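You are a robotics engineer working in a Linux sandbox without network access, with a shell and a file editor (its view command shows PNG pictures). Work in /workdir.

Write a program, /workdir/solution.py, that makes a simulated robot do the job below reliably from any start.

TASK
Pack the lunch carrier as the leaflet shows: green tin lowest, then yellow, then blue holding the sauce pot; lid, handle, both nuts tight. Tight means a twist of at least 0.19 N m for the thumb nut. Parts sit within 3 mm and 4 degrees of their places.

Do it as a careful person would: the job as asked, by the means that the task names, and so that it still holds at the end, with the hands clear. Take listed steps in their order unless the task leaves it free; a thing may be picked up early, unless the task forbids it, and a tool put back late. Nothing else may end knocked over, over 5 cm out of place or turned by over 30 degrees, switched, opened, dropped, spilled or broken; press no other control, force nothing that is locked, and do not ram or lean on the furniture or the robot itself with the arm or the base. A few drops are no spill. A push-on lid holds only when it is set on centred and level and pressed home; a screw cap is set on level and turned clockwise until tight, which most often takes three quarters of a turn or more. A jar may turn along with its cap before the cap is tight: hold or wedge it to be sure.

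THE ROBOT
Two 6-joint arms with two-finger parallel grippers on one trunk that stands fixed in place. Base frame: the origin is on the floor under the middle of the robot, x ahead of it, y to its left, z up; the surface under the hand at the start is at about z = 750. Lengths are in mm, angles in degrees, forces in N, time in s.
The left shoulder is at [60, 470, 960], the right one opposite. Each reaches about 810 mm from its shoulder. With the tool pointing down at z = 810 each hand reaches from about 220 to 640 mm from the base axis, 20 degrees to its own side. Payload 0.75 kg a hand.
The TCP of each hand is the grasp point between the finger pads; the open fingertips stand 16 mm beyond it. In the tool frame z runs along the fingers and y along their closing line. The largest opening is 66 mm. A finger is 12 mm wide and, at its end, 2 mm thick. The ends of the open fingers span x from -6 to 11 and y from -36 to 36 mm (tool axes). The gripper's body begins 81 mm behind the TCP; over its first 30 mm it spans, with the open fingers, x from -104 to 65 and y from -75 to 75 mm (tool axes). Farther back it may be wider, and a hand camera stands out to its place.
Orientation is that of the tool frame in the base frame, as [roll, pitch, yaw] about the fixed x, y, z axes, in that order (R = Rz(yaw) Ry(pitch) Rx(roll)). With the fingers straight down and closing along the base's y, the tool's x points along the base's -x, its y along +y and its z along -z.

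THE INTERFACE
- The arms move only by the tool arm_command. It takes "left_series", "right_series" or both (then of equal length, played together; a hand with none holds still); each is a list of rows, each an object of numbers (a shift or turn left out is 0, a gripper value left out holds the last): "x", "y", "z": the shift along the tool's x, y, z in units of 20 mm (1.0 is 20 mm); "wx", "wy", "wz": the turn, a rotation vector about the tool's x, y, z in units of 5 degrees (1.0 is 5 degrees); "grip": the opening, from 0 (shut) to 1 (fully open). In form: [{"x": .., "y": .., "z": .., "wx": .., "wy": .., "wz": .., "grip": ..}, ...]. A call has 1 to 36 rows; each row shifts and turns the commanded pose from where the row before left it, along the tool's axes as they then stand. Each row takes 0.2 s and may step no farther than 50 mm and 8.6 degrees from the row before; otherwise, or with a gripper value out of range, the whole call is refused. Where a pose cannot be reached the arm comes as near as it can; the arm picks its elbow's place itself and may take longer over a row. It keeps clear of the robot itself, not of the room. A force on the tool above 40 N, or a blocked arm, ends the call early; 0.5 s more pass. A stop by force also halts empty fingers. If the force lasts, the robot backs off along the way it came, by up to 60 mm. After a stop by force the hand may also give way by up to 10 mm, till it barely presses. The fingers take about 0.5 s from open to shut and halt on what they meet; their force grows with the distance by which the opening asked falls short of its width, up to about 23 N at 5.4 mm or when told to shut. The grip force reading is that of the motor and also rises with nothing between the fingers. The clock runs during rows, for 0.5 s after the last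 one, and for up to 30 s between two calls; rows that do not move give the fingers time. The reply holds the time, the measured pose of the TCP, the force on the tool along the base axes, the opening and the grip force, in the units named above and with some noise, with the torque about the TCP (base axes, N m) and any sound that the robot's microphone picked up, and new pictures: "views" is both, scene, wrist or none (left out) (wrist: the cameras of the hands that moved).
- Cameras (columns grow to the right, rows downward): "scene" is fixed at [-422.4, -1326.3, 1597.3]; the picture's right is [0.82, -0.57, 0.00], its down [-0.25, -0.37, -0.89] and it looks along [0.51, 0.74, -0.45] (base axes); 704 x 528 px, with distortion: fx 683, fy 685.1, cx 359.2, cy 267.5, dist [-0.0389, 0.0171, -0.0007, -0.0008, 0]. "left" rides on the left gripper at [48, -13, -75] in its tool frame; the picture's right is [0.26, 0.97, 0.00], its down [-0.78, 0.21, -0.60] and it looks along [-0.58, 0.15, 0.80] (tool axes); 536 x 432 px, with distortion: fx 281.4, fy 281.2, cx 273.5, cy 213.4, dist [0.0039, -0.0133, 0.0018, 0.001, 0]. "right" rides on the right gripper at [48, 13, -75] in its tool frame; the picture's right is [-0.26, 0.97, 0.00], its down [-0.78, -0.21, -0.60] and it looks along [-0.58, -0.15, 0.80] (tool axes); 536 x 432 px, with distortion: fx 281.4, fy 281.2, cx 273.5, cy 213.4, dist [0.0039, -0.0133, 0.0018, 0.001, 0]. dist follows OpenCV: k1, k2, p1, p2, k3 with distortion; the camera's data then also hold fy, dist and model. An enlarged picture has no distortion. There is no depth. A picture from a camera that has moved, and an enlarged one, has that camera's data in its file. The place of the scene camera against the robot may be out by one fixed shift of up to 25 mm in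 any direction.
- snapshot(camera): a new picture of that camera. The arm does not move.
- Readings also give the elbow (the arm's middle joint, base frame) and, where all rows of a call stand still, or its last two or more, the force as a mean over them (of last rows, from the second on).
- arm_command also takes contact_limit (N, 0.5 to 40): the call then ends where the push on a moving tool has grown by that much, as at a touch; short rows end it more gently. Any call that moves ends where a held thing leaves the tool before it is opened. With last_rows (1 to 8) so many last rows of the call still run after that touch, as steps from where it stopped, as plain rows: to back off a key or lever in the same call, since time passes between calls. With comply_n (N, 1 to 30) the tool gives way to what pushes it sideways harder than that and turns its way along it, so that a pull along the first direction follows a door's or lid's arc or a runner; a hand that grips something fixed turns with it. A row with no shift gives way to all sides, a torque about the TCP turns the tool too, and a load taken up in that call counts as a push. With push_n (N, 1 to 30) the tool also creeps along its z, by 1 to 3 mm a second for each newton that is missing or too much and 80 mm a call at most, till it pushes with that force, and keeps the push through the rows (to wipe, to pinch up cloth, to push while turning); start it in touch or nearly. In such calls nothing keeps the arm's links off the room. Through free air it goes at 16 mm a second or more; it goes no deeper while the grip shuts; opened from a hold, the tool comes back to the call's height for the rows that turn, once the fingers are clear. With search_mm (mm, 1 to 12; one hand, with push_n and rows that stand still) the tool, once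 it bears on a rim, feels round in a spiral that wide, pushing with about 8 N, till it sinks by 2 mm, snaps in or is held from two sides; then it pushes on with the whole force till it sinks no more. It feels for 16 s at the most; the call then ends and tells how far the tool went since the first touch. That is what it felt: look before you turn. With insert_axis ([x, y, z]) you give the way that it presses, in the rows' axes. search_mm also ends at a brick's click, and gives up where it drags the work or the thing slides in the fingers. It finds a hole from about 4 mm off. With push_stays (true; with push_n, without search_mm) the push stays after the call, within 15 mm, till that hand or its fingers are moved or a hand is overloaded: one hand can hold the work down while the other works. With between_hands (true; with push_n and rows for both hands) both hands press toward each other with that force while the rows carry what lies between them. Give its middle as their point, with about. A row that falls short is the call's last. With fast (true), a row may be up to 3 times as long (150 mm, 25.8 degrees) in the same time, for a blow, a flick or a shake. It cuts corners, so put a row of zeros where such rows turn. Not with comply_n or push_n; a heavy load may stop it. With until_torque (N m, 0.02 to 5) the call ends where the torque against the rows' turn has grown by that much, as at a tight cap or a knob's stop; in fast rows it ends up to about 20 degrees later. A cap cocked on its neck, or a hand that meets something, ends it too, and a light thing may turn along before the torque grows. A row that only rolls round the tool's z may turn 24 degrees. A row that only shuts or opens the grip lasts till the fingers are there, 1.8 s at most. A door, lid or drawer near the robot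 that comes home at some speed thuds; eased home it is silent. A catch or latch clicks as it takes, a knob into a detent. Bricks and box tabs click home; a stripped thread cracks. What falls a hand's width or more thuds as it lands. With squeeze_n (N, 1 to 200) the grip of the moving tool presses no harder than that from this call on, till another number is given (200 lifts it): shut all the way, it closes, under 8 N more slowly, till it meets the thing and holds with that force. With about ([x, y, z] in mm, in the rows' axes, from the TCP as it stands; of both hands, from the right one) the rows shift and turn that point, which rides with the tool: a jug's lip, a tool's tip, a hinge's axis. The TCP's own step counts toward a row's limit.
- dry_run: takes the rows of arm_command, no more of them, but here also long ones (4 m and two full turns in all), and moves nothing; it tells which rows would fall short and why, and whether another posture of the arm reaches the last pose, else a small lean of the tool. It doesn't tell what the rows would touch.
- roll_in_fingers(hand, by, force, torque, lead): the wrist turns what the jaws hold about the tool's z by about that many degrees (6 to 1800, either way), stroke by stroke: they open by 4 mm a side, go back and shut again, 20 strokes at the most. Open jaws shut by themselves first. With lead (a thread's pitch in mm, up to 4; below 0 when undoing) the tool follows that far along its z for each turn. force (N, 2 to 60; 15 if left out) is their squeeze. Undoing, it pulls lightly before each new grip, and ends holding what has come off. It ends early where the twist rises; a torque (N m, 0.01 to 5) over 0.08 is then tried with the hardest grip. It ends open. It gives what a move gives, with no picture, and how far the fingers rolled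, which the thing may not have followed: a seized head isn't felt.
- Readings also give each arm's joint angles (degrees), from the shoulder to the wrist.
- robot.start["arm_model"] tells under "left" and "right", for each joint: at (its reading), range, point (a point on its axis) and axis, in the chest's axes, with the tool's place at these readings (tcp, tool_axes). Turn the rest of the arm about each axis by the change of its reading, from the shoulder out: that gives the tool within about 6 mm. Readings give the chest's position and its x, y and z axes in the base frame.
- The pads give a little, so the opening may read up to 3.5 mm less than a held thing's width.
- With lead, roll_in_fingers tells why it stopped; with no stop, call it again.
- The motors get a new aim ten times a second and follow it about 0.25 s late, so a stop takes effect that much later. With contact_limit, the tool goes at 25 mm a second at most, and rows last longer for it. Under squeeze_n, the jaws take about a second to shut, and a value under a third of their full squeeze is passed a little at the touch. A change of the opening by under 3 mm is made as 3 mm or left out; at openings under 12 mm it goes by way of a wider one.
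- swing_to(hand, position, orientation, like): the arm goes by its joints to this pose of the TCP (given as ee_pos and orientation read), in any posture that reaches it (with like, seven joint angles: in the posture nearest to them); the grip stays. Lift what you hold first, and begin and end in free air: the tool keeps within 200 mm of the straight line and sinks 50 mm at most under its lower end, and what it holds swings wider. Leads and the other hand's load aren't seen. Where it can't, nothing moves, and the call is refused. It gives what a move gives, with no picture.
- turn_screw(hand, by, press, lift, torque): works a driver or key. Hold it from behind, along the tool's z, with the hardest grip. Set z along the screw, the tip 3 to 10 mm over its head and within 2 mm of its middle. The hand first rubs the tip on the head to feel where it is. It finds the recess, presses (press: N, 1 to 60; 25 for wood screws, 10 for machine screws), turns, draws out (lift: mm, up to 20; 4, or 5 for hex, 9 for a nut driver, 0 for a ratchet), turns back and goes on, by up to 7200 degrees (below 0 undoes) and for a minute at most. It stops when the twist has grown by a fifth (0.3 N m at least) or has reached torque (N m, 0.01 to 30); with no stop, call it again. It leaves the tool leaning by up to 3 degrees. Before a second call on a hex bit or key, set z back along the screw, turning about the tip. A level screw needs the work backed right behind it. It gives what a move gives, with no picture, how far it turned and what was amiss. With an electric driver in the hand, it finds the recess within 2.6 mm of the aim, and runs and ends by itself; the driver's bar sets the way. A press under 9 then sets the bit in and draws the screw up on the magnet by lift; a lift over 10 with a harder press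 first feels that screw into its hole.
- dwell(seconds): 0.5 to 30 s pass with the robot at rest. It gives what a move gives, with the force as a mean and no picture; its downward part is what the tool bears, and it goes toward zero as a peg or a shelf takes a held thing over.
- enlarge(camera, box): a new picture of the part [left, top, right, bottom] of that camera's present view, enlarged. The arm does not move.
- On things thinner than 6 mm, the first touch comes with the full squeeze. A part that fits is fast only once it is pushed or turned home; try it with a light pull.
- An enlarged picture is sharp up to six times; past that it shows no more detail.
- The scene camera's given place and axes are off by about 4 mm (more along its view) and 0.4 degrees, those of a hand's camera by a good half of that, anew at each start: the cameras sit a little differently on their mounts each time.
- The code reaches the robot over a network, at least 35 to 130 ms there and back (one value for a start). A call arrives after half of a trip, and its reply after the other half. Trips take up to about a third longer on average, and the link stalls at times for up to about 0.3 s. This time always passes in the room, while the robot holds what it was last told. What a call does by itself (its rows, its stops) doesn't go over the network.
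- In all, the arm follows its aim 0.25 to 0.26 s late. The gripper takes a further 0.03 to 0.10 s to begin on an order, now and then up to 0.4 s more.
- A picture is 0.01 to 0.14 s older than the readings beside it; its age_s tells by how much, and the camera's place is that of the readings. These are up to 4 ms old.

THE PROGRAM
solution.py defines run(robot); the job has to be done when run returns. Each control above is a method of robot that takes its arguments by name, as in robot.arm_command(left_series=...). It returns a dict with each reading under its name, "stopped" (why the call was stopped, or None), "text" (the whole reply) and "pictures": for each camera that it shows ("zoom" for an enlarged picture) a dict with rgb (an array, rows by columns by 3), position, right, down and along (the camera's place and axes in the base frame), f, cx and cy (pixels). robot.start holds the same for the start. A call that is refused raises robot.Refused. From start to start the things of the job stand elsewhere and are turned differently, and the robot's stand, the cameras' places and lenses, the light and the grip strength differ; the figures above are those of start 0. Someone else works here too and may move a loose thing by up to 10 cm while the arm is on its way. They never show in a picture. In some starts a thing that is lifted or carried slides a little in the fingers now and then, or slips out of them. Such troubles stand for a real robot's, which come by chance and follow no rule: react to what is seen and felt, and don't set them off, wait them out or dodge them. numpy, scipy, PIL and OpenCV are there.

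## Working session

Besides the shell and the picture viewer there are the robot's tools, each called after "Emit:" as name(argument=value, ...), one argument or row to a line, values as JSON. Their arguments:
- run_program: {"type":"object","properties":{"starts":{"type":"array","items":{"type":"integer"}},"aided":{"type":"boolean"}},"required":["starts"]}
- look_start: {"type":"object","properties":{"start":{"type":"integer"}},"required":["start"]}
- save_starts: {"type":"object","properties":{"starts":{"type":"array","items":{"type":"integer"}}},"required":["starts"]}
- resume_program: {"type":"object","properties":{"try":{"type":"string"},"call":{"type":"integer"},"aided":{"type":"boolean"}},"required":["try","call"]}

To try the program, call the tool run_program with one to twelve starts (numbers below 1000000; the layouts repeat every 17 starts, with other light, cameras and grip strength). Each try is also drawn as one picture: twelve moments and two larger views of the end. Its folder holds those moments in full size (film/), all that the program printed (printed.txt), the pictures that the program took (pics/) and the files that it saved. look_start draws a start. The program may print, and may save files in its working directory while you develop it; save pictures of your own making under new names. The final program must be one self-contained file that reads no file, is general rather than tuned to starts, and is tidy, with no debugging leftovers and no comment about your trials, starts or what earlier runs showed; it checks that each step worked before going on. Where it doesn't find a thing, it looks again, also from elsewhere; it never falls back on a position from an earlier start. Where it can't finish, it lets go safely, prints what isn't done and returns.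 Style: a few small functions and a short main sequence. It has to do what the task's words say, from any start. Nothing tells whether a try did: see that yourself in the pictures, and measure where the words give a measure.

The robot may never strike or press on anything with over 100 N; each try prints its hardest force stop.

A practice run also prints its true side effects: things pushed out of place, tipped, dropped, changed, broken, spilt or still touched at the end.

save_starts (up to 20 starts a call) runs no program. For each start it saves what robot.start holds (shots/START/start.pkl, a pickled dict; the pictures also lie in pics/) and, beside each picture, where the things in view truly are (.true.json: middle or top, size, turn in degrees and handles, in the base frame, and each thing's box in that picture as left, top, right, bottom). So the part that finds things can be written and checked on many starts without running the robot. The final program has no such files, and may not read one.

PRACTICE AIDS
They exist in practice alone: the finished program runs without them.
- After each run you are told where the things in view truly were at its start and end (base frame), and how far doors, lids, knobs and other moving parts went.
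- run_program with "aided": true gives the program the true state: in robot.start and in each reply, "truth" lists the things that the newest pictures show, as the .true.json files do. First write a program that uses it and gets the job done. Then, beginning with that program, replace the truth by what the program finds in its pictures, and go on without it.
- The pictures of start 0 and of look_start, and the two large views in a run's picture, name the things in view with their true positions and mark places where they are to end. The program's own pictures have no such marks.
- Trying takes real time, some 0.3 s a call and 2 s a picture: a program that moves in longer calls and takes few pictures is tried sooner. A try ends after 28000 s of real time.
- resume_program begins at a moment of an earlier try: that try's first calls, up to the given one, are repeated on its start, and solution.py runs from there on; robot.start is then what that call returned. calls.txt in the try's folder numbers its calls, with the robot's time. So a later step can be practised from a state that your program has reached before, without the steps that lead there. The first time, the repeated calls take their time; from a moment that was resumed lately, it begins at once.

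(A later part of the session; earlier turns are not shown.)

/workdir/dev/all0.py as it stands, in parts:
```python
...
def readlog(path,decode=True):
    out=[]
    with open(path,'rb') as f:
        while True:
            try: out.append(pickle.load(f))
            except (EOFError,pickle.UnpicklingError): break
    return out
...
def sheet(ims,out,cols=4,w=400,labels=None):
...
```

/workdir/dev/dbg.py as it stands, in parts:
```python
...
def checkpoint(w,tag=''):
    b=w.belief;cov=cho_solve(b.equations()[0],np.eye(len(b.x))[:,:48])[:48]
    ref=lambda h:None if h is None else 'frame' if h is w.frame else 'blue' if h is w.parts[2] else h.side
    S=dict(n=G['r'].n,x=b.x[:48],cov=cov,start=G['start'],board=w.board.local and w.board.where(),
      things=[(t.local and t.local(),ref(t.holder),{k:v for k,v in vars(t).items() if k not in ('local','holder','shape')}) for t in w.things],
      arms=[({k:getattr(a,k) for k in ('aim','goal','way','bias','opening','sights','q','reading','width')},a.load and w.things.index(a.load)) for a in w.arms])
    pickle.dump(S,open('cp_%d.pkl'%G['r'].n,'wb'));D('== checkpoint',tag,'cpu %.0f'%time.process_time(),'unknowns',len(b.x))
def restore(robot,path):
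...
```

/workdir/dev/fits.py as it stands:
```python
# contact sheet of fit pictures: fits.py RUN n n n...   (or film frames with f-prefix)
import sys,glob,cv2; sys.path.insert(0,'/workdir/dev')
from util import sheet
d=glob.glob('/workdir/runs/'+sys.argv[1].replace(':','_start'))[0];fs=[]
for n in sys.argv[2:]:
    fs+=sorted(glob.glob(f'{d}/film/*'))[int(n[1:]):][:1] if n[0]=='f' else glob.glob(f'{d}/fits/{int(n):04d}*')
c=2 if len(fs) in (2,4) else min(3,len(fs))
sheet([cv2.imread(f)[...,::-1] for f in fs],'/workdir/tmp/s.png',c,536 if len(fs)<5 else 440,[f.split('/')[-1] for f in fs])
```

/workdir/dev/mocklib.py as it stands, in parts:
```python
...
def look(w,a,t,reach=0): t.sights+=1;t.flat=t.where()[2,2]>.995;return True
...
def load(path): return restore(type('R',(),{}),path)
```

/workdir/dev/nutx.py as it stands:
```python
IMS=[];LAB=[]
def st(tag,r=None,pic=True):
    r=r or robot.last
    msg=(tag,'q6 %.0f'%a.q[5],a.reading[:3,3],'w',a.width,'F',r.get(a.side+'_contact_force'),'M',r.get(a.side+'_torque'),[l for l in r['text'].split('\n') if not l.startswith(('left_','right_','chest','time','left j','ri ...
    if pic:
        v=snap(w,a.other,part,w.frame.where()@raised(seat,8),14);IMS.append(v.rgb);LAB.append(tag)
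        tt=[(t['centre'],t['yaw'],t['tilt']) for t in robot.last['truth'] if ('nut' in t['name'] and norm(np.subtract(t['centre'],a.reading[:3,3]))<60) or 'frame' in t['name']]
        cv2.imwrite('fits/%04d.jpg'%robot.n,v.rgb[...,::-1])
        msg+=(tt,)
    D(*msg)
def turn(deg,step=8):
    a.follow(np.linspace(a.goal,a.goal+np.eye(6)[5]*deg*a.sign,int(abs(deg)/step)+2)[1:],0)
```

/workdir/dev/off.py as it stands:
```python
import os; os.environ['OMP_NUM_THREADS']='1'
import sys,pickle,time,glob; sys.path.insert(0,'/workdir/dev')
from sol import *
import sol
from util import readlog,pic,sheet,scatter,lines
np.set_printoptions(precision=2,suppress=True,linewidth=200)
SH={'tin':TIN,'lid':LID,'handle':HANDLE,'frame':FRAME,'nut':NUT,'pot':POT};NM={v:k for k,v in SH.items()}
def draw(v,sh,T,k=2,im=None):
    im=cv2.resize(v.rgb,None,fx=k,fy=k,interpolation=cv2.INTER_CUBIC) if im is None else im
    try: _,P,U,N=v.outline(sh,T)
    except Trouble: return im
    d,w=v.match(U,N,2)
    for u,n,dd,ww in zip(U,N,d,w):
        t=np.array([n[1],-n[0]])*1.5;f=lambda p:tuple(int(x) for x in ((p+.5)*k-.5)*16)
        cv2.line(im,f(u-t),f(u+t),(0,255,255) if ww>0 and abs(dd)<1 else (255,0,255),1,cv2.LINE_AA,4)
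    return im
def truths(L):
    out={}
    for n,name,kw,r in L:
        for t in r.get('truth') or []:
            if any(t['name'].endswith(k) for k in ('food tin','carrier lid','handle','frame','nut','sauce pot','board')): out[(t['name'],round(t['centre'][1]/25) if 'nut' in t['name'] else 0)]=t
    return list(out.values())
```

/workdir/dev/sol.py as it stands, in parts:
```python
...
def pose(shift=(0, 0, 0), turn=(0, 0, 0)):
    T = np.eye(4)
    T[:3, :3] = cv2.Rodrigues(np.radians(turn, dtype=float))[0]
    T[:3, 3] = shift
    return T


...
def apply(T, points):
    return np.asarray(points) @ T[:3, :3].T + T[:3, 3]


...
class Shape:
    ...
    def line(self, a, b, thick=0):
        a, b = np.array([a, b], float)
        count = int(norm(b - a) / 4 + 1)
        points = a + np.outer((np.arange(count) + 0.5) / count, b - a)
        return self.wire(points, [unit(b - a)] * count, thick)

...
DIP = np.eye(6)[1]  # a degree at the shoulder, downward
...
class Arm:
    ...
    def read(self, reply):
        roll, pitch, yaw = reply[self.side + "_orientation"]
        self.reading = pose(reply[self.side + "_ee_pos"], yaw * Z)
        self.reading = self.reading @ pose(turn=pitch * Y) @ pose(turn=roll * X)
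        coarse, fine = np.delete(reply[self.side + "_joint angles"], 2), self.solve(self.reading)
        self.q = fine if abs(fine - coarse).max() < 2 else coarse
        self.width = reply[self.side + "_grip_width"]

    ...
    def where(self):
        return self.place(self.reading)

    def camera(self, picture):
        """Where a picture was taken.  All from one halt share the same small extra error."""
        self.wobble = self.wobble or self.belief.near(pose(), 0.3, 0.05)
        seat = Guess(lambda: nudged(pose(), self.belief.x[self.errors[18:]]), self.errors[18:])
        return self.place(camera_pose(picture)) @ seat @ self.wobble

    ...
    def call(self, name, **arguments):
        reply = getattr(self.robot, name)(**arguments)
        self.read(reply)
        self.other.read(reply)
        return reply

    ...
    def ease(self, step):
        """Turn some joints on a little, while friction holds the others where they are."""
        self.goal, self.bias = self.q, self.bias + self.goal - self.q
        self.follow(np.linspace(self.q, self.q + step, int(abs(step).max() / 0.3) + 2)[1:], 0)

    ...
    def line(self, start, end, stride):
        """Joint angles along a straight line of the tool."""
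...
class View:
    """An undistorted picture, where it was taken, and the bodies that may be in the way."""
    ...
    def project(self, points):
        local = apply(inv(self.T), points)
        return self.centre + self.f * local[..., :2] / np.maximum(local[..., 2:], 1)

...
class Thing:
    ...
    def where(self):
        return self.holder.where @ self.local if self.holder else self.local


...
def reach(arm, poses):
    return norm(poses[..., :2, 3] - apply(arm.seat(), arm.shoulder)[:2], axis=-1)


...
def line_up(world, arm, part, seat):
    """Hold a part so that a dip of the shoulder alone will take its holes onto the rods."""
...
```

View /workdir/tmp/s.png

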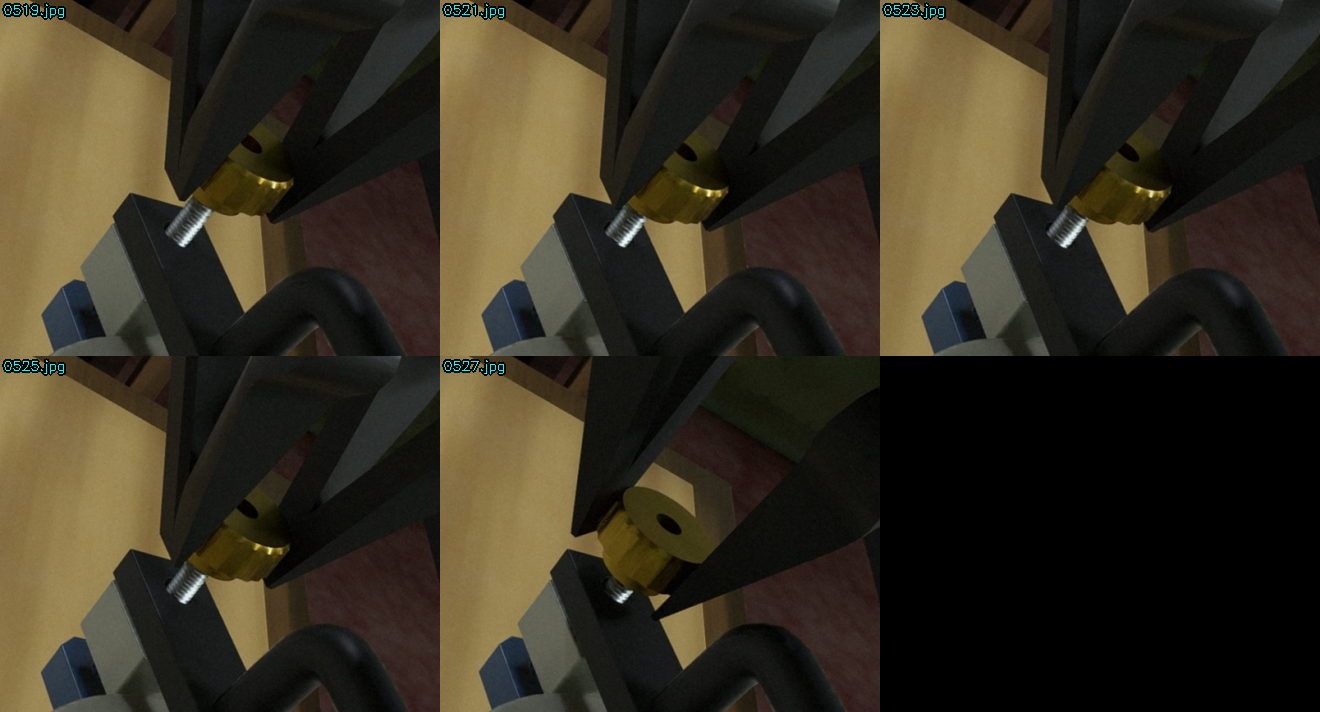

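```bash
cd /workdir && cat > dev/resume.py <<'EOF'
w=restore(robot,'/workdir/runs/021_start9/cp_517.pkl');exec(open('/workdir/dev/nutx.py').read())
part=w.parts[6];a=w.arms[1];seat=pose((-68,0,149),-120*Z)
dip=DIP*np.degrees(1/reach(a,part.where()))
look(w,a,part)
for k in range(3):
    a.ease(dip*4)
st('dip')
for k in range(4):
    turn(-60);st('turn')
for k in range(3):
    a.ease(dip*3);st('dip')
for k in range(2):
    turn(140);st('turn')
checkpoint(w)
r=a.call('roll_in_fingers',hand='right',by=360,force=15,torque=0.25,lead=1);st('roll',r)
r=a.call('roll_in_fingers',hand='right',by=1800,force=15,torque=0.25,lead=1);st('roll',r)
r=a.call('roll_in_fingers',hand='right',by=1800,force=15,torque=0.25,lead=1);st('roll',r)
EOF
cat > tmp/t6.py <<'EOF'
import sys; sys.path.insert(0,'/workdir/dev')
from mocklib import *
w=load('runs/020_start9/cp_391.pkl');L=readlog('runs/020_start9/log.pkl');ims=[];seen=set();lab=[]
for n,name,kw,r in L:
    if name!='enlarge':
        for a in w.arms: a.read(r)
        continue
    a=w.arms[kw['camera']=='right'];p=pic(r['pictures']['zoom']);v=View(p,a.camera(p),[])
    for side in (1,-1):
        P=apply(a.where(),[(8.5,side*a.width/2,16),(-3.5,side*a.width/2,16),(29,side*a.width/2,-52),(8.5,side*(a.width/2+2),16)]);U=v.project(P)
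        key=(a.side,round(a.width/10),side);h=int(v.f*.16)
        if key in seen or (U[0]<h).any() or (U[0]>v.size-h).any(): continue
        c=U[0].astype(int)-h;crop=p['rgb'][c[1]:c[1]+2*h,c[0]:c[0]+2*h]
        if crop.mean()<70: continue
        seen.add(key);k=320/(2*h);im=cv2.resize((255*(crop/255)**.6).astype(np.uint8),(320,320),interpolation=cv2.INTER_CUBIC);Q=((U-c+.5)*k).astype(int)
        for j in (1,2,3): cv2.line(im,tuple(Q[0].tolist()),tuple(Q[j].tolist()),(0,255,255))
        ims.append(im);lab.append(f'{n} {a.side} {a.width}')
sheet(ims[:12],'tmp/s.png',4,320,lab)
EOF
python tmp/t6.py
```

```text
(no output)
```

View /workdir/tmp/s.png

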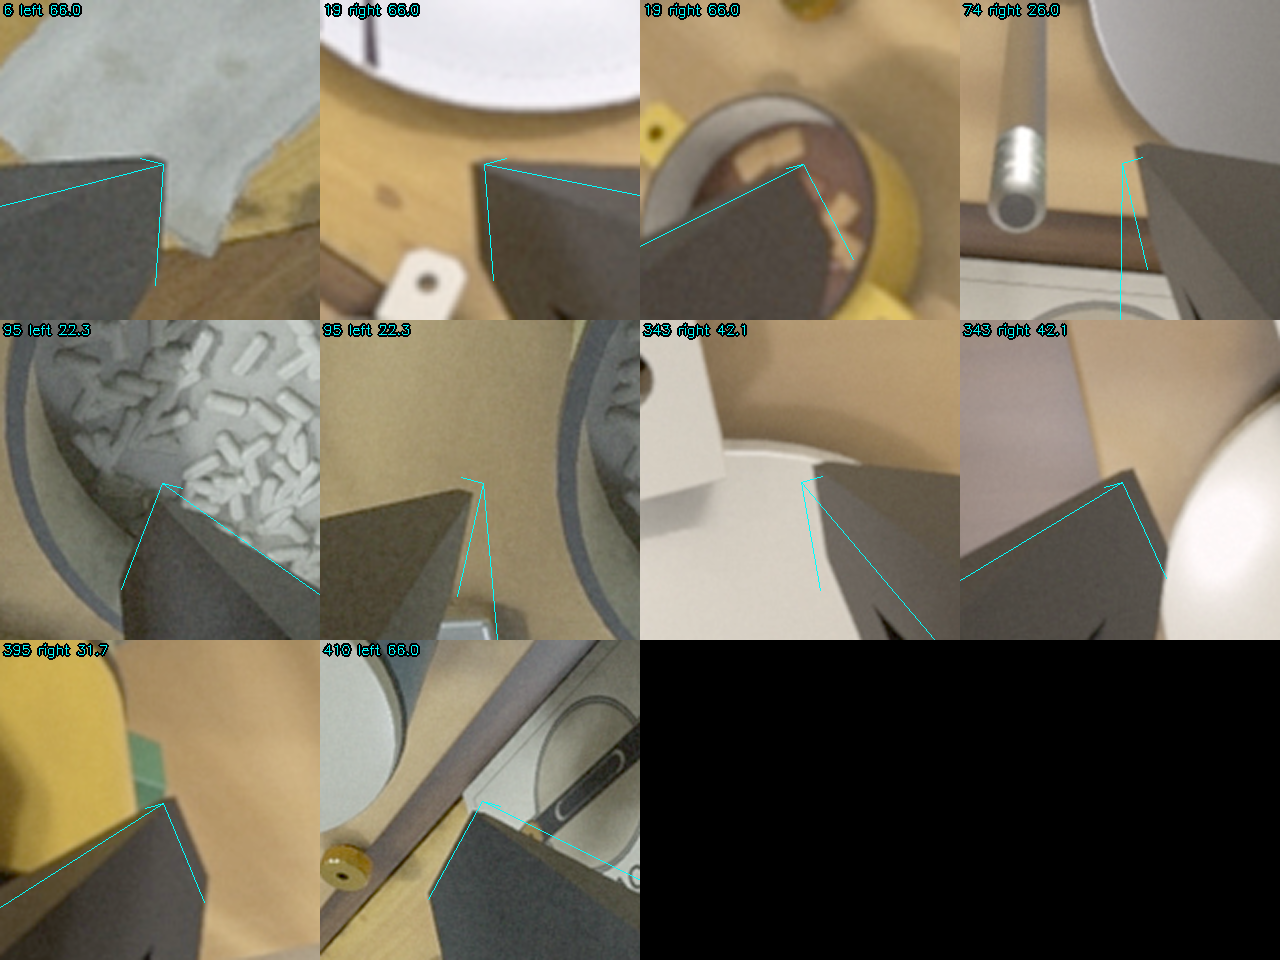

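Emit:
resume_program(
  try="021_start9",
  call=517,
  aided=true,
)

```text
start 9: the program ran to its end; ended at 1005 s after 10 calls; force stops 0; side effects: none; picture: runs/023_start9/film.png
truly, at the start (base frame, mm): carrier frame middle [430.0, -64.0, 839.0], turned -90.0 degrees; green food tin middle [435.0, 121.0, 779.0], turned -90.0 degrees; yellow food tin middle [351.0, -249.0, 779.0], turned -90.0 degrees; blue food tin middle [413.0, 310.0, 779.0], turned 33.0 degrees; red sauce pot middle [296.0, 61.0, 769.0], turned 35.0 degrees; carrier lid middle [460.0, -433.0, 768.0], turned 12.0 degrees; carrier handle middle [320.0, -59.0, 781.0], turned -90.0 degrees; thumb nut middle [436.0, -176.0, 765.0], turned -13.0 degrees; thumb nut middle [497.0, -248.0, 765.0], turned -66.0 degrees; long bamboo board middle [395.0, -64.0, 754.0], turned -90.0 degrees; rice crumb middle [562.0, -226.0, 753.0], turned -90.0 degrees; rice crumb middle [590.0, -202.0, 753.0], turned -20.0 degrees; lunch leaflet middle [613.0, -35.0, 874.0], turned -90.0 degrees; rice crumb middle [622.0, -214.0, 753.0], turned -170.0 degrees; dirty spoon middle [730.0, -311.0, 766.0], turned 1.0 degrees; swirl plate middle [710.0, -342.0, 761.0], turned -90.0 degrees
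truly, at the end (base frame, mm): carrier frame middle [398.0, -19.0, 839.0], turned -63.0 degrees; green food tin middle [399.0, -20.0, 786.0], turned -64.0 degrees; yellow food tin middle [399.0, -20.0, 824.0], turned -63.0 degrees; blue food tin middle [400.0, -20.0, 862.0], turned 117.0 degrees; carrier lid middle [399.0, -19.0, 889.0], turned 117.0 degrees; carrier handle middle [399.0, -18.0, 922.0], turned -63.0 degrees; thumb nut middle [436.0, -175.0, 765.0], turned -13.0 degrees; thumb nut middle [429.0, -80.0, 920.0], turned 20.0 degrees; long bamboo board middle [396.0, -64.0, 754.0], turned -90.0 degrees; lunch leaflet middle [613.0, -35.0, 874.0], turned -90.0 degrees; rice crumb middle [562.0, -226.0, 753.0], turned -90.0 degrees; rice crumb middle [590.0, -202.0, 753.0], turned -20.0 degrees; rice crumb middle [622.0, -214.0, 753.0], turned -170.0 degrees; dish rag middle [669.0, 264.0, 753.0], its own corners [[570.0, 370.0, 754.0], [652.0, 122.0, 754.0], [762.0, 159.0, 755.0], [684.0, 404.0, 753.0]], 99% lying open; dirty teaspoon middle [763.0, -196.0, 790.0], turned -104.0 degrees; blue pattern bowl middle [778.0, -165.0, 776.0], turned -90.0 degrees
ht arm stopped: stopped in row 9 (right hand): the held thing left the tool; the commanded pose is now the measured one
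```

```bash
cd /workdir && sed 's/  */ /g' runs/023*/dbg.txt
```

```text
 518 0 saw nut r 0.92/50 n 3 [430.5 -93.3 925.1] err [-1.6 1.6 0.1] yaw 0.0 tilt 0.4/1 z [924.0, 939.0]
 522 997 dip q6 114 [429.9 -94.9 938.1] w 25.1 F [-2.0, -3.0, 6.9] M [-0.19, 0.13, -0.02] [] [([405.0, -33.0, 839.0], -68.0, 0), ([432.0, -94.0, 926.0], -69.0, 1)]
 524 1000 turn q6 54 [429.9 -95. 937.5] w 25.1 F [0.9, -1.1, 10.3] M [-0.19, 0.15, -0.02] [] [([406.0, -33.0, 839.0], -68.0, 0), ([432.0, -94.0, 926.0], -9.0, 2)]
 526 1002 turn q6 -5 [430.8 -96.5 931.9] w 24.8 F [-7.2, -9.5, -1.7] M [0.14, -0.16, -0.26] [] [([406.0, -32.0, 839.0], -66.0, 0), ([434.0, -94.0, 920.0], 28.0, 0)]
 527 1005 !! send the right arm stopped: stopped in row 9 (right hand): the held thing left the tool; the commanded pose is now the measured one
 527 1005 Traceback (most recent call last):
 File "solution.py", line 1616, in run
 globals()['robot']=robot;exec(open('/workdir/dev/resume.py').read(),globals())
 ~~~~^^^^^^^^^^^^^^^^^^^^^^^^^^^^^^^^^^^^^^^^^^^^^^^^^
 File "<string>", line 9, in <module>
 File "<string>", line 12, in turn
 File "solution.py", line 1564, in g
 try: r=f(*a,**k)
 ~^^^^^^^^
 File "solution.py", line 448, in follow
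 self.send(rows + [{}], **options)
 ~~~~~~~~~^^^^^^^^^^^^^^^^^^^^^^^^
 File "solution.py", line 1564, in g
 try: r=f(*a,**k)
 ~^^^^^^^^
 File "solution.py", line 429, in send
 raise Trouble(f"the {self.side} arm stopped: {reply['stopped'] or 'out of reach'}")
<run_path>.Trouble: the right arm stopped: stopped in row 9 (right hand): the held thing left the tool; the commanded pose is now the measured one

 527 1005 == checkpoint END cpu 1 unknowns 120
```

```bash
cd /workdir && cat > dev/resume.py <<'EOF'
w=restore(robot,'/workdir/runs/021_start9/cp_501.pkl');exec(open('/workdir/dev/nutx.py').read())
part=w.parts[6];a=w.arms[1];seat=pose((-68,0,149),120*Z)
turn(-240)
_m=measure
def measure(w,o,things):
    _m(w,o,things);look(w,a,part)
dip=line_up(w,a,part,seat)
for k in range(3):
    a.ease(dip*4);st('dip')
for k in range(4):
    turn(60);st('turn')
checkpoint(w)
r=a.call('roll_in_fingers',hand='right',by=360,force=15,torque=0.25,lead=1);st('roll',r)
r=a.call('roll_in_fingers',hand='right',by=1800,force=15,torque=0.25,lead=1);st('roll',r)
r=a.call('roll_in_fingers',hand='right',by=1800,force=15,torque=0.25,lead=1);st('roll',r)
EOF
```

```text
(no output)
```

Emit:
resume_program(
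  try="021_start9",
  call=501,
  aided=true,
)

```text
start 9: the program ran to its end; ended at 1181 s after 47 calls; force stops 0; side effects: none; picture: runs/024_start9/film.png
truly, at the start (base frame, mm): carrier frame middle [430.0, -64.0, 839.0], turned -90.0 degrees; green food tin middle [435.0, 121.0, 779.0], turned -90.0 degrees; yellow food tin middle [351.0, -249.0, 779.0], turned -90.0 degrees; blue food tin middle [413.0, 310.0, 779.0], turned 33.0 degrees; red sauce pot middle [296.0, 61.0, 769.0], turned 35.0 degrees; carrier lid middle [460.0, -433.0, 768.0], turned 12.0 degrees; carrier handle middle [320.0, -59.0, 781.0], turned -90.0 degrees; thumb nut middle [436.0, -176.0, 765.0], turned -13.0 degrees; thumb nut middle [497.0, -248.0, 765.0], turned -66.0 degrees; long bamboo board middle [395.0, -64.0, 754.0], turned -90.0 degrees; rice crumb middle [562.0, -226.0, 753.0], turned -90.0 degrees; rice crumb middle [590.0, -202.0, 753.0], turned -20.0 degrees; lunch leaflet middle [613.0, -35.0, 874.0], turned -90.0 degrees; rice crumb middle [622.0, -214.0, 753.0], turned -170.0 degrees; dirty spoon middle [730.0, -311.0, 766.0], turned 1.0 degrees; swirl plate middle [710.0, -342.0, 761.0], turned -90.0 degrees
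truly, at the end (base frame, mm): carrier frame middle [406.0, -30.0, 839.0], turned -72.0 degrees; green food tin middle [407.0, -31.0, 786.0], turned -72.0 degrees; yellow food tin middle [406.0, -31.0, 824.0], turned -71.0 degrees; blue food tin middle [407.0, -31.0, 862.0], turned 109.0 degrees; carrier lid middle [406.0, -31.0, 889.0], turned 109.0 degrees; carrier handle middle [406.0, -30.0, 922.0], turned -71.0 degrees; thumb nut middle [436.0, -175.0, 765.0], turned -13.0 degrees; thumb nut middle [428.0, -95.0, 919.0], turned -57.0 degrees; long bamboo board middle [396.0, -64.0, 754.0], turned -90.0 degrees; lunch leaflet middle [613.0, -35.0, 874.0], turned -90.0 degrees; rice crumb middle [562.0, -226.0, 753.0], turned -90.0 degrees; rice crumb middle [590.0, -202.0, 753.0], turned -20.0 degrees; rice crumb middle [550.0, -248.0, 753.0], turned 50.0 degrees; rice crumb middle [622.0, -214.0, 753.0], turned -170.0 degrees; dirty teaspoon middle [763.0, -196.0, 790.0], turned -104.0 degrees; blue pattern bowl middle [778.0, -165.0, 776.0], turned -90.0 degrees
```

```bash
cd /workdir && sed 's/  */ /g' runs/024*/dbg.txt;python dev/fits.py 024:9 $(ls runs/024*/fits | cut -c1-4 | tail -6)
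```

```text
 505 986 saw nut l 0.74/102 n 1 [434.9 -93.7 937.1] err [ 7. 0.3 -3.9] yaw 0.0 tilt 0.7/0 z [940.0, 955.0]
 506 986 saw frame l 0.59/169 n 1 flat [404.1 -30.4 758. ] err [-0.9 2.6 -0. ] yaw -0.5 tilt 0.0/0 z [758.0, 920.0]
 509 999 !! fit out of sight
 509 999 no fit NUT [435. -94. 936.] None
 510 999 saw frame l 0.65/164 n 2 flat [404.5 -30.5 758. ] err [-0.6 2.5 -0. ] yaw -0.5 tilt 0.0/0 z [758.0, 920.0]
 513 1012 no fit NUT [435. -95. 936.] 0.48/101
 514 1012 saw frame l 0.55/112 n 3 flat [404.5 -30.8 758. ] err [-0.5 2.2 -0. ] yaw -0.1 tilt 0.0/0 z [758.0, 920.0]
 516 1020 saw nut l 0.67/85 n 2 [431.4 -93.9 937.3] err [ 3.5 1.1 -1.7] yaw 0.0 tilt 1.2/1 z [939.0, 954.0]
 517 1020 saw frame l 0.54/189 n 4 flat [404.8 -30.8 758. ] err [-0.3 2.2 -0. ] yaw 0.1 tilt 0.0/0 z [758.0, 920.0]
 518 1020 saw nut r 0.94/47 n 3 [426. -93.8 939.1] err [-1.8 1.3 0.1] yaw 0.0 tilt 1.6/1 z [939.0, 954.0]
 521 1026 trimmed in 2 [0.1 0.6 0.1 0.6 0.6] w 24.8
 522 1026 saw nut l 0.78/80 n 4 [429.8 -92.9 926.6] err [-1.2 2. -0.4] yaw 0.0 tilt 0.9/2 z [926.0, 942.0]
 522 1026 off_seat nut [ 1.1 19.6 0.9]
 527 1031 trimmed in 5 [-0.3 -0.4 -0.3 -0.4 -2.9] w 24.8
 528 1031 saw nut l 0.78/69 n 5 [429.2 -94.2 923.1] err [-0.8 1.8 -0.9] yaw 0.0 tilt 0.2/1 z [923.0, 938.0]
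 528 1031 off_seat nut [ 0.3 16.1 0.2]
 530 1032 dip q6 -122 [428.8 -97.4 942.4] w 24.8 F [0.3, -1.1, 1.4] M [-0.05, -0.02, 0.0] [] [([405.0, -33.0, 839.0], -68.0, 0), ([430.0, -96.0, 930.0], 161.0, 1)]
 532 1034 dip q6 -122 [428.2 -97.8 938. ] w 24.8 F [-4.1, -4.1, 0.8] M [0.02, -0.03, -0.04] [] [([405.0, -33.0, 839.0], -68.0, 0), ([430.0, -96.0, 926.0], 161.0, 1)]
 534 1035 dip q6 -122 [428.4 -97.6 937.6] w 24.8 F [-6.9, -6.5, 2.5] M [0.16, -0.17, 0.0] [] [([405.0, -33.0, 839.0], -68.0, 0), ([430.0, -96.0, 925.0], 161.0, 1)]
 536 1038 turn q6 -63 [428.1 -97.9 932.4] w 24.6 F [-3.9, -3.8, 0.4] M [-0.04, 0.04, 0.05] [] [([405.0, -33.0, 839.0], -69.0, 0), ([429.0, -97.0, 920.0], 101.0, 0)]
 538 1040 turn q6 -2 [428.2 -97.8 932. ] w 24.6 F [-4.9, -3.7, 0.7] M [0.3, 0.01, 0.05] [] [([405.0, -33.0, 839.0], -69.0, 0), ([430.0, -97.0, 920.0], 40.0, 0)]
 540 1043 turn q6 58 [428.1 -97.9 931.6] w 24.6 F [0.2, -1.0, 5.0] M [0.05, -0.16, 0.04] [] [([405.0, -33.0, 839.0], -69.0, 0), ([430.0, -97.0, 920.0], -20.0, 0)]
 542 1045 turn q6 117 [427.9 -98. 931.5] w 24.6 F [-3.2, -3.0, 1.0] M [0.08, 0.1, 0.02] [] [([405.0, -33.0, 839.0], -69.0, 0), ([429.0, -97.0, 919.0], -80.0, 0)]
 542 1045 == checkpoint cpu 6 unknowns 150
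 544 1074 roll q6 157 [427.5 -98.7 933. ] w 24.6 F [3.0, 1.9, 2.1] M [-0.14, 0.04, 0.04] ['fingers rolled: 72.0', 'strokes: 4', 'stopped: the arm has no room for the strokes'] [([405.0, -34.0, 839.0], -69.0, 0), ([429.0, -97.0, 919.0], -152.0, 0)]
 546 1109 roll q6 146 [426.7 -99.9 935.5] w 24.8 F [2.2, 1.3, 1.9] M [0.0, -0.06, 0.04] ['fingers rolled: 27.0', 'strokes: 3', 'stopped: the arm has no room for the strokes'] [([404.0, -34.0, 839.0], -70.0, 0), ([428.0, -97.0, 919.0], 180.0, 0)]
 548 1181 roll q6 175 [424.7 -98.6 930.6] w 65.8 F [1.7, 2.0, -0.2] M [0.03, 0.01, -0.06] ['fingers rolled: 231.0', 'strokes: 4'] [([406.0, -30.0, 839.0], -72.0, 0), ([428.0, -95.0, 919.0], -57.0, 0)]
 548 1181 == checkpoint END cpu 6 unknowns 150
```

View /workdir/tmp/s.png

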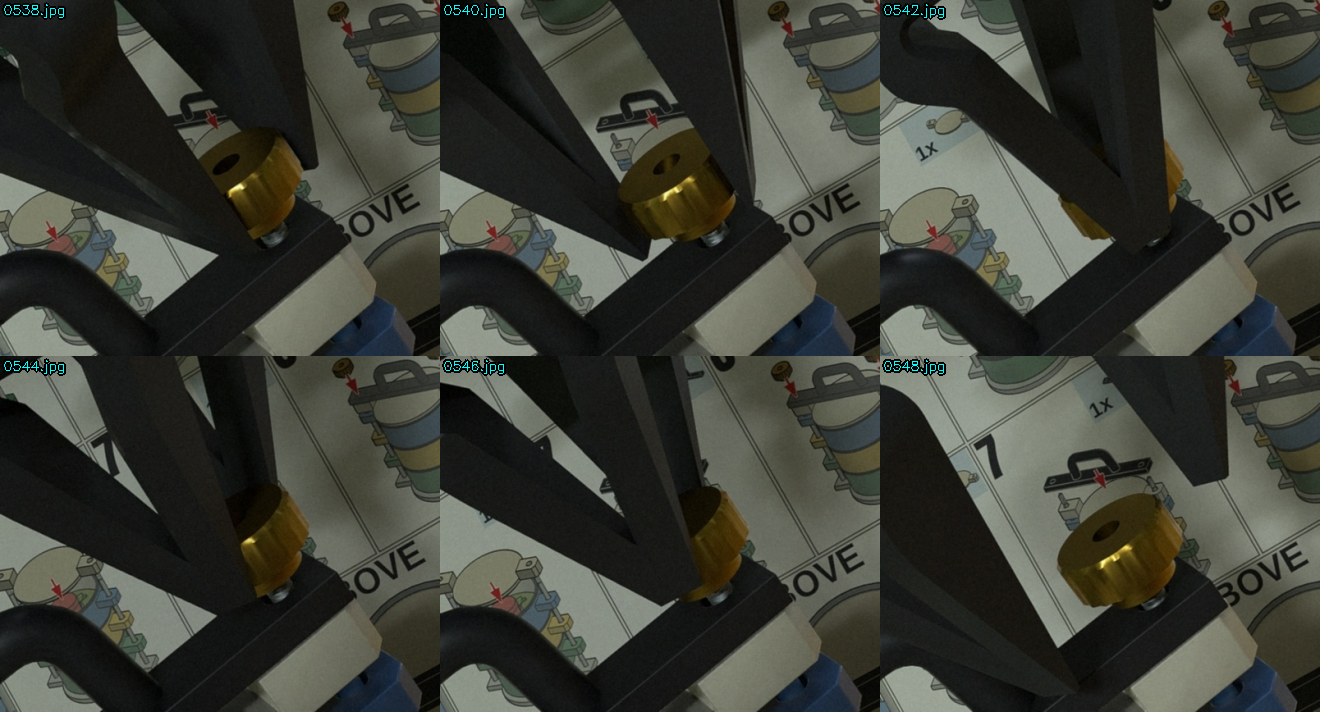

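```bash
cd /workdir && wc -l src/*.py && cat src/a_*.py src/b_*.py src/c_*.py
```

```text
  158 src/a_geometry.py
   90 src/b_parts.py
   65 src/c_belief.py
  177 src/d_arm.py
  161 src/e_vision.py
  156 src/f_world.py
   91 src/g_looking.py
  186 src/h_finding.py
  136 src/i_planning.py
  103 src/j_handling.py
  149 src/k_job.py
   46 src/l_main.py
 1518 total
"""Pack the lunch carrier: three tins, the sauce pot, the lid, the handle and two nuts.

The hand cameras find each part by fitting its edges.  The same sightings tell how far the
arms truly are from their readings.  One hand sets a part on while the other one watches.
Lengths are in mm, angles in degrees, and poses are 4 x 4 matrices.
"""
from collections import namedtuple
from contextlib import contextmanager
from functools import cached_property, lru_cache
from itertools import accumulate, combinations, islice, product, takewhile

import cv2
import numpy as np
from numpy.linalg import inv, norm
from scipy.linalg import cho_factor, cho_solve
from scipy.spatial import ConvexHull


class Trouble(Exception):
    """A step did not work."""


# ------------------------------------------------------------------------------ geometry

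X, Y, Z = np.eye(3)


def pose(shift=(0, 0, 0), turn=(0, 0, 0)):
    T = np.eye(4)
    T[:3, :3] = cv2.Rodrigues(np.radians(turn, dtype=float))[0]
    T[:3, 3] = shift
    return T


def six(T):
    """The shift and the rotation vector of a pose."""
    return np.concatenate([T[:3, 3], np.degrees(cv2.Rodrigues(T[:3, :3])[0][:, 0])])


def nudged(T, step):
    return T @ pose(step[:3], step[3:])


def raised(T, height):
    return pose(height * Z) @ T


def apply(T, points):
    return np.asarray(points) @ T[:3, :3].T + T[:3, 3]


def unit(v):
    return v / (norm(v, axis=-1, keepdims=True) + 1e-12)


def angle(a, b):
    return np.degrees(np.arccos(np.clip(unit(a) @ unit(b), -1, 1)))


def swung(T, a, b, pivot):
    """The pose turned about a pivot by the shortest turn that takes direction a to b."""
    return pose(pivot, unit(np.cross(a, b)) * angle(a, b)) @ pose(-pivot) @ T


def ring(radius, z, x=0, count=24):
    a = np.arange(count) * 2 * np.pi / count
    return np.c_[x + radius * np.cos(a), radius * np.sin(a), np.full(count, float(z))]


class Shape:
    """Convex solids, which hide and block, and the edges and round wires seen in a picture."""

    def __init__(self):
        self.solids = []
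        self.skin = np.zeros((0, 3))
        self.wires = np.zeros((0, 7))  # point, direction, radius signed by the side it shows

    def solid(self, corners):
        self.solids.append(np.unique(ConvexHull(corners).equations.round(4), axis=0))

    def lump(self, corners):
        """A solid that is only to be avoided, not looked for."""
        corners = np.array(list(corners), float)
        self.solid(corners)
        far = [(a + b) / 2 for a, b in combinations(corners, 2) if norm(a - b) > 60]
        self.skin = np.unique([*self.skin, *corners, *far], axis=0)
        return self

    def wire(self, points, directions, radius):
        """A round wire, or an edge if it has no radius.  Below zero, only one side of it shows."""
        for side in {abs(radius), -radius}:
            self.wires = np.r_[self.wires, np.c_[points, directions, [side] * len(points)]]
        if radius < 7:
            around = np.resize([X, Y, -X, -Y, Z], points.shape)
            self.skin = np.r_[self.skin, points + radius * around]
        return self

    def circle(self, radius, z, x=0, thick=0):
        points = ring(radius, z, x, 72 if radius > 10 else 36 if radius > 6 else 12)
        return self.wire(points, np.cross(Z, points - x * X) / radius, thick)

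    def line(self, a, b, thick=0):
        a, b = np.array([a, b], float)
        count = int(norm(b - a) / 4 + 1)
        points = a + np.outer((np.arange(count) + 0.5) / count, b - a)
        return self.wire(points, [unit(b - a)] * count, thick)

    def drum(self, radius, z0, z1, x=0):
        self.solid(np.r_[ring(radius, z0, x), ring(radius, z1, x)])
        return self.line((x, 0, z0), (x, 0, z1), radius)

    def slab(self, outline, z0, z1, closed=True):
        low, high = (np.c_[outline, [z] * len(outline)] for z in (z0, z1))
        self.solid(np.r_[low, high])
        for i in range(len(outline)):
            self.line(low[i], high[i])
            if closed or i:
                self.line(low[i - 1], low[i]).line(high[i - 1], high[i])
        return self

    def edges(self, eye):
        """Points on the edges and on the outlines of the wires, and their directions."""
        point, direction, radius = self.wires[:, :3], self.wires[:, 3:6], self.wires[:, 6:]
        across = np.cross(direction, eye - point)
        near = np.minimum(abs(radius) / (norm(across, axis=1, keepdims=True) + 1e-9), 1)
        across = unit(across)
        out = near * abs(radius) * np.cross(across, direction)
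        out += np.sqrt(1 - near ** 2) * radius * across
        return point + out * (near < 0.85), direction

    def hides(self, points, eye, grow):
        """Which points lie behind the solids, these being grown by a margin."""
        hidden = np.zeros(len(points), bool)
        for planes in self.solids:
            b = planes[:, :3] @ eye[:, None] + planes[:, 3:] - grow
            a = planes[:, :3] @ points.T + planes[:, 3:] - grow
            maybe = ~((a > 0) & (b > 0)).any(0)
            if b.max() > 0 and maybe.any():
                a = a[:, maybe]
                cut = a / (a - b + 1e-12)
                hidden[maybe] |= np.where(a > 0, cut, 0).max(0) < np.where(b > 0, cut, 1).min(0)
        return hidden

    @cached_property
    def middle(self):
        return (self.skin.min(0) + self.skin.max(0)) / 2

    @cached_property
    def size(self):
        return norm(self.skin - self.middle, axis=1).max()

    def gap(self, T, cloud, limit=40):
        """About how far the solids, at pose T, are from a cloud of points; at most the limit."""
        near = cloud[norm(cloud - apply(T, self.middle), axis=1) < self.size + limit]
        near = apply(inv(T), near).T
        return min((p[:, :3] @ near + p[:, 3:]).max(0).min(initial=limit) for p in self.solids)


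# ----------------------------------------------------------------------------- the parts

BOARD_TOP = 758
BOARD_HALF = np.array([107.5, 430])
ROD_X, ROD_TOP = 68, 162


def oblong(x0, x1, half, corner=0):
    end = [(x1 - corner, -half), (x1, corner - half), (x1, half - corner), (x1 - corner, half)]
    return np.array([(x0, -half), *(end if corner else end[1:3]), (x0, half)])


def tin_shape():
    shape = Shape().drum(51.8, 4.5, 40).circle(51.8, 4.5).circle(52.1, 40.1).circle(49.8, 42.7)
    shape.circle(52, 42.63, thick=-0.1).solid(np.r_[ring(52.9, 42.2), ring(52.9, 42.85)])
    for end in (1, -1):
        shape.slab(end * oblong(50, 78.9, 11, 4.45), 25.5, 35.2, closed=False)
        shape.circle(4.05, 35.2, end * ROD_X)
    return shape


def lid_shape():
    shape = Shape().drum(51.9, 5.2, 8.7).circle(51.9, 5.2).circle(51.9, 8.7)
    shape.skin = np.vstack([shape.skin, *(ring(radius, 8.7) for radius in (10, 25, 40))])
    for end in (1, -1):
        shape.slab(end * oblong(51, 78.9, 11, 4.45), 6, 20).circle(4.05, 20, end * ROD_X)
    return shape


def handle_shape():
    shape = Shape().slab(oblong(-78.9, 78.9, 9.8), 0.5, 8).line((-18, 0, 39.5), (18, 0, 39.5), 5.9)
    shape.solid([(x, y, z + 39.5) for x in (-32, 32) for y, z, _ in ring(5.9, 0)])
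    for end in (1, -1):
        shape.circle(3.8, 8, end * ROD_X).drum(5.9, 8, 30, end * 29)
    return shape


def frame_shape():
    shape = Shape().drum(55.8, 0.5, 5.6).circle(55.8, 0.5).circle(55.8, 5.6)
    for end in (1, -1):
        shape.slab(end * oblong(54, 77.4, 10.9), 0.5, 5.5, closed=False)
        shape.drum(3, 6, ROD_TOP - 1, end * ROD_X).circle(2, ROD_TOP, end * ROD_X)
    return shape


def nut_shape():
    shape = Shape().drum(13, 3.7, 13.5).circle(12.3, 14).circle(12.3, 3.7).circle(3.4, 14)
    return shape.drum(7, 0, 3.7).circle(7, 0).circle(3.4, 0)


def pot_shape():
    shape = Shape().drum(18, 16, 22.5).circle(17.9, 23).circle(18, 16)
    return shape.drum(16.7, 1, 16).circle(16.4, 0.5)


def board_shape():
    shape = Shape()
    corners = np.c_[oblong(-BOARD_HALF[0], *BOARD_HALF), np.zeros(4)]
    for i in range(4):
        shape.line(corners[i - 1], corners[i])
    return shape


@lru_cache(None)
def hand_shape(opening):
    """Fingers, their rail, the wrist, the camera and the bracket opposite it."""
    shape = Shape()
    for side in (1, -1):
        tip, root = side * (opening / 2 + np.array([[0, 2], [0, 23]]))
        shape.lump([*product((-3.5, 8.5), tip, [16]), *product((-23, 29), root, [-52])])
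        shape.lump(product((-23, 31), root, (-55, -81)))
    shape.lump(product((-22, 30), (-75, 75), (-81, -112)))
    shape.lump(product((-36, 36), (-32, 32), (-112, -235)))
    shape.lump(product((38, 62), (-26, 26), (-68, -96)))
    return shape.lump(product((-108, -36), (-24, 24), (-96, -148)))


def forearm_shape():
    shape = Shape()
    for z in (-40, 70, 180):
        shape.lump(product((-40, 40), (-40, 40), (z, z + 110)))
    return shape


TIN, LID, HANDLE, FRAME = tin_shape(), lid_shape(), handle_shape(), frame_shape()
NUT, POT, BOARD, FOREARM = nut_shape(), pot_shape(), board_shape(), forearm_shape()
GRIP_WIDTH = {TIN: 2.8, LID: 21.5, HANDLE: 11.5, FRAME: 5.5, NUT: 26, POT: 36}
HOLE_FOOT = {TIN: 25.5, LID: 6, HANDLE: 0.5, NUT: 0, POT: 0}  # where a part meets its base


# ------------------------------------------------------------------------ what is known


class Guess:
    """A pose that depends on some of the unknowns; calling it gives its best value now."""

    def __init__(self, value, index=()):
        self.value, self.index = value, np.array(index, int)

    def __call__(self):
        return self.value()

    def __matmul__(self, other):
        return Guess(lambda: self() @ other(), np.union1d(self.index, other.index))


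class Belief:
    """Robust least squares over the errors of the arms and the poses of the things."""

    def __init__(self):
        self.x, self.sigma, self.facts = np.zeros(0), np.zeros(0), []

    def unknowns(self, sigma):
        self.x, self.sigma = np.r_[self.x, np.zeros(len(sigma))], np.r_[self.sigma, sigma]
        return np.arange(len(self.x) - len(sigma), len(self.x))

    def near(self, T, mm, degrees):
        """A new unknown pose, about that far from the given one."""
        index = self.unknowns([mm] * 3 + [degrees] * 3)
        return Guess(lambda: nudged(T, self.x[index]), index)

    def slopes(self, misfit, index):
        base, columns = misfit(), []
        for i in index:
            self.x[i] += 0.01
            columns.append((misfit() - base) / 0.01)
            self.x[i] -= 0.01
        return np.array(columns).T

    def equations(self):
        matrix, pull = np.diag(self.sigma ** -2), self.x / self.sigma ** 2
        for misfit, index, slopes in self.facts:
            error = misfit()
            weight = 1 / (1 + error @ error / 30)
            matrix[np.ix_(index, index)] += weight * slopes.T @ slopes
            pull[index] += weight * slopes.T @ error
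        return cho_factor(matrix), pull

    def accept(self, misfit, index, surprise=40):
        """Take in a fact, given by its misfit in standard errors, unless it is too surprising."""
        slopes = np.zeros((len(misfit()), len(self.x)))
        slopes[:, index] = self.slopes(misfit, index)
        spread = slopes @ cho_solve(self.equations()[0], slopes.T) + np.eye(len(slopes))
        if misfit() @ inv(spread) @ misfit() > surprise:
            return False
        self.facts.append([misfit, index, slopes[:, index]])
        for _ in range(12):
            step = cho_solve(*self.equations())
            self.x -= step
            if abs(step).max() < 0.05:
                break
            self.facts[-1][2] = self.slopes(misfit, index)
        return True
```

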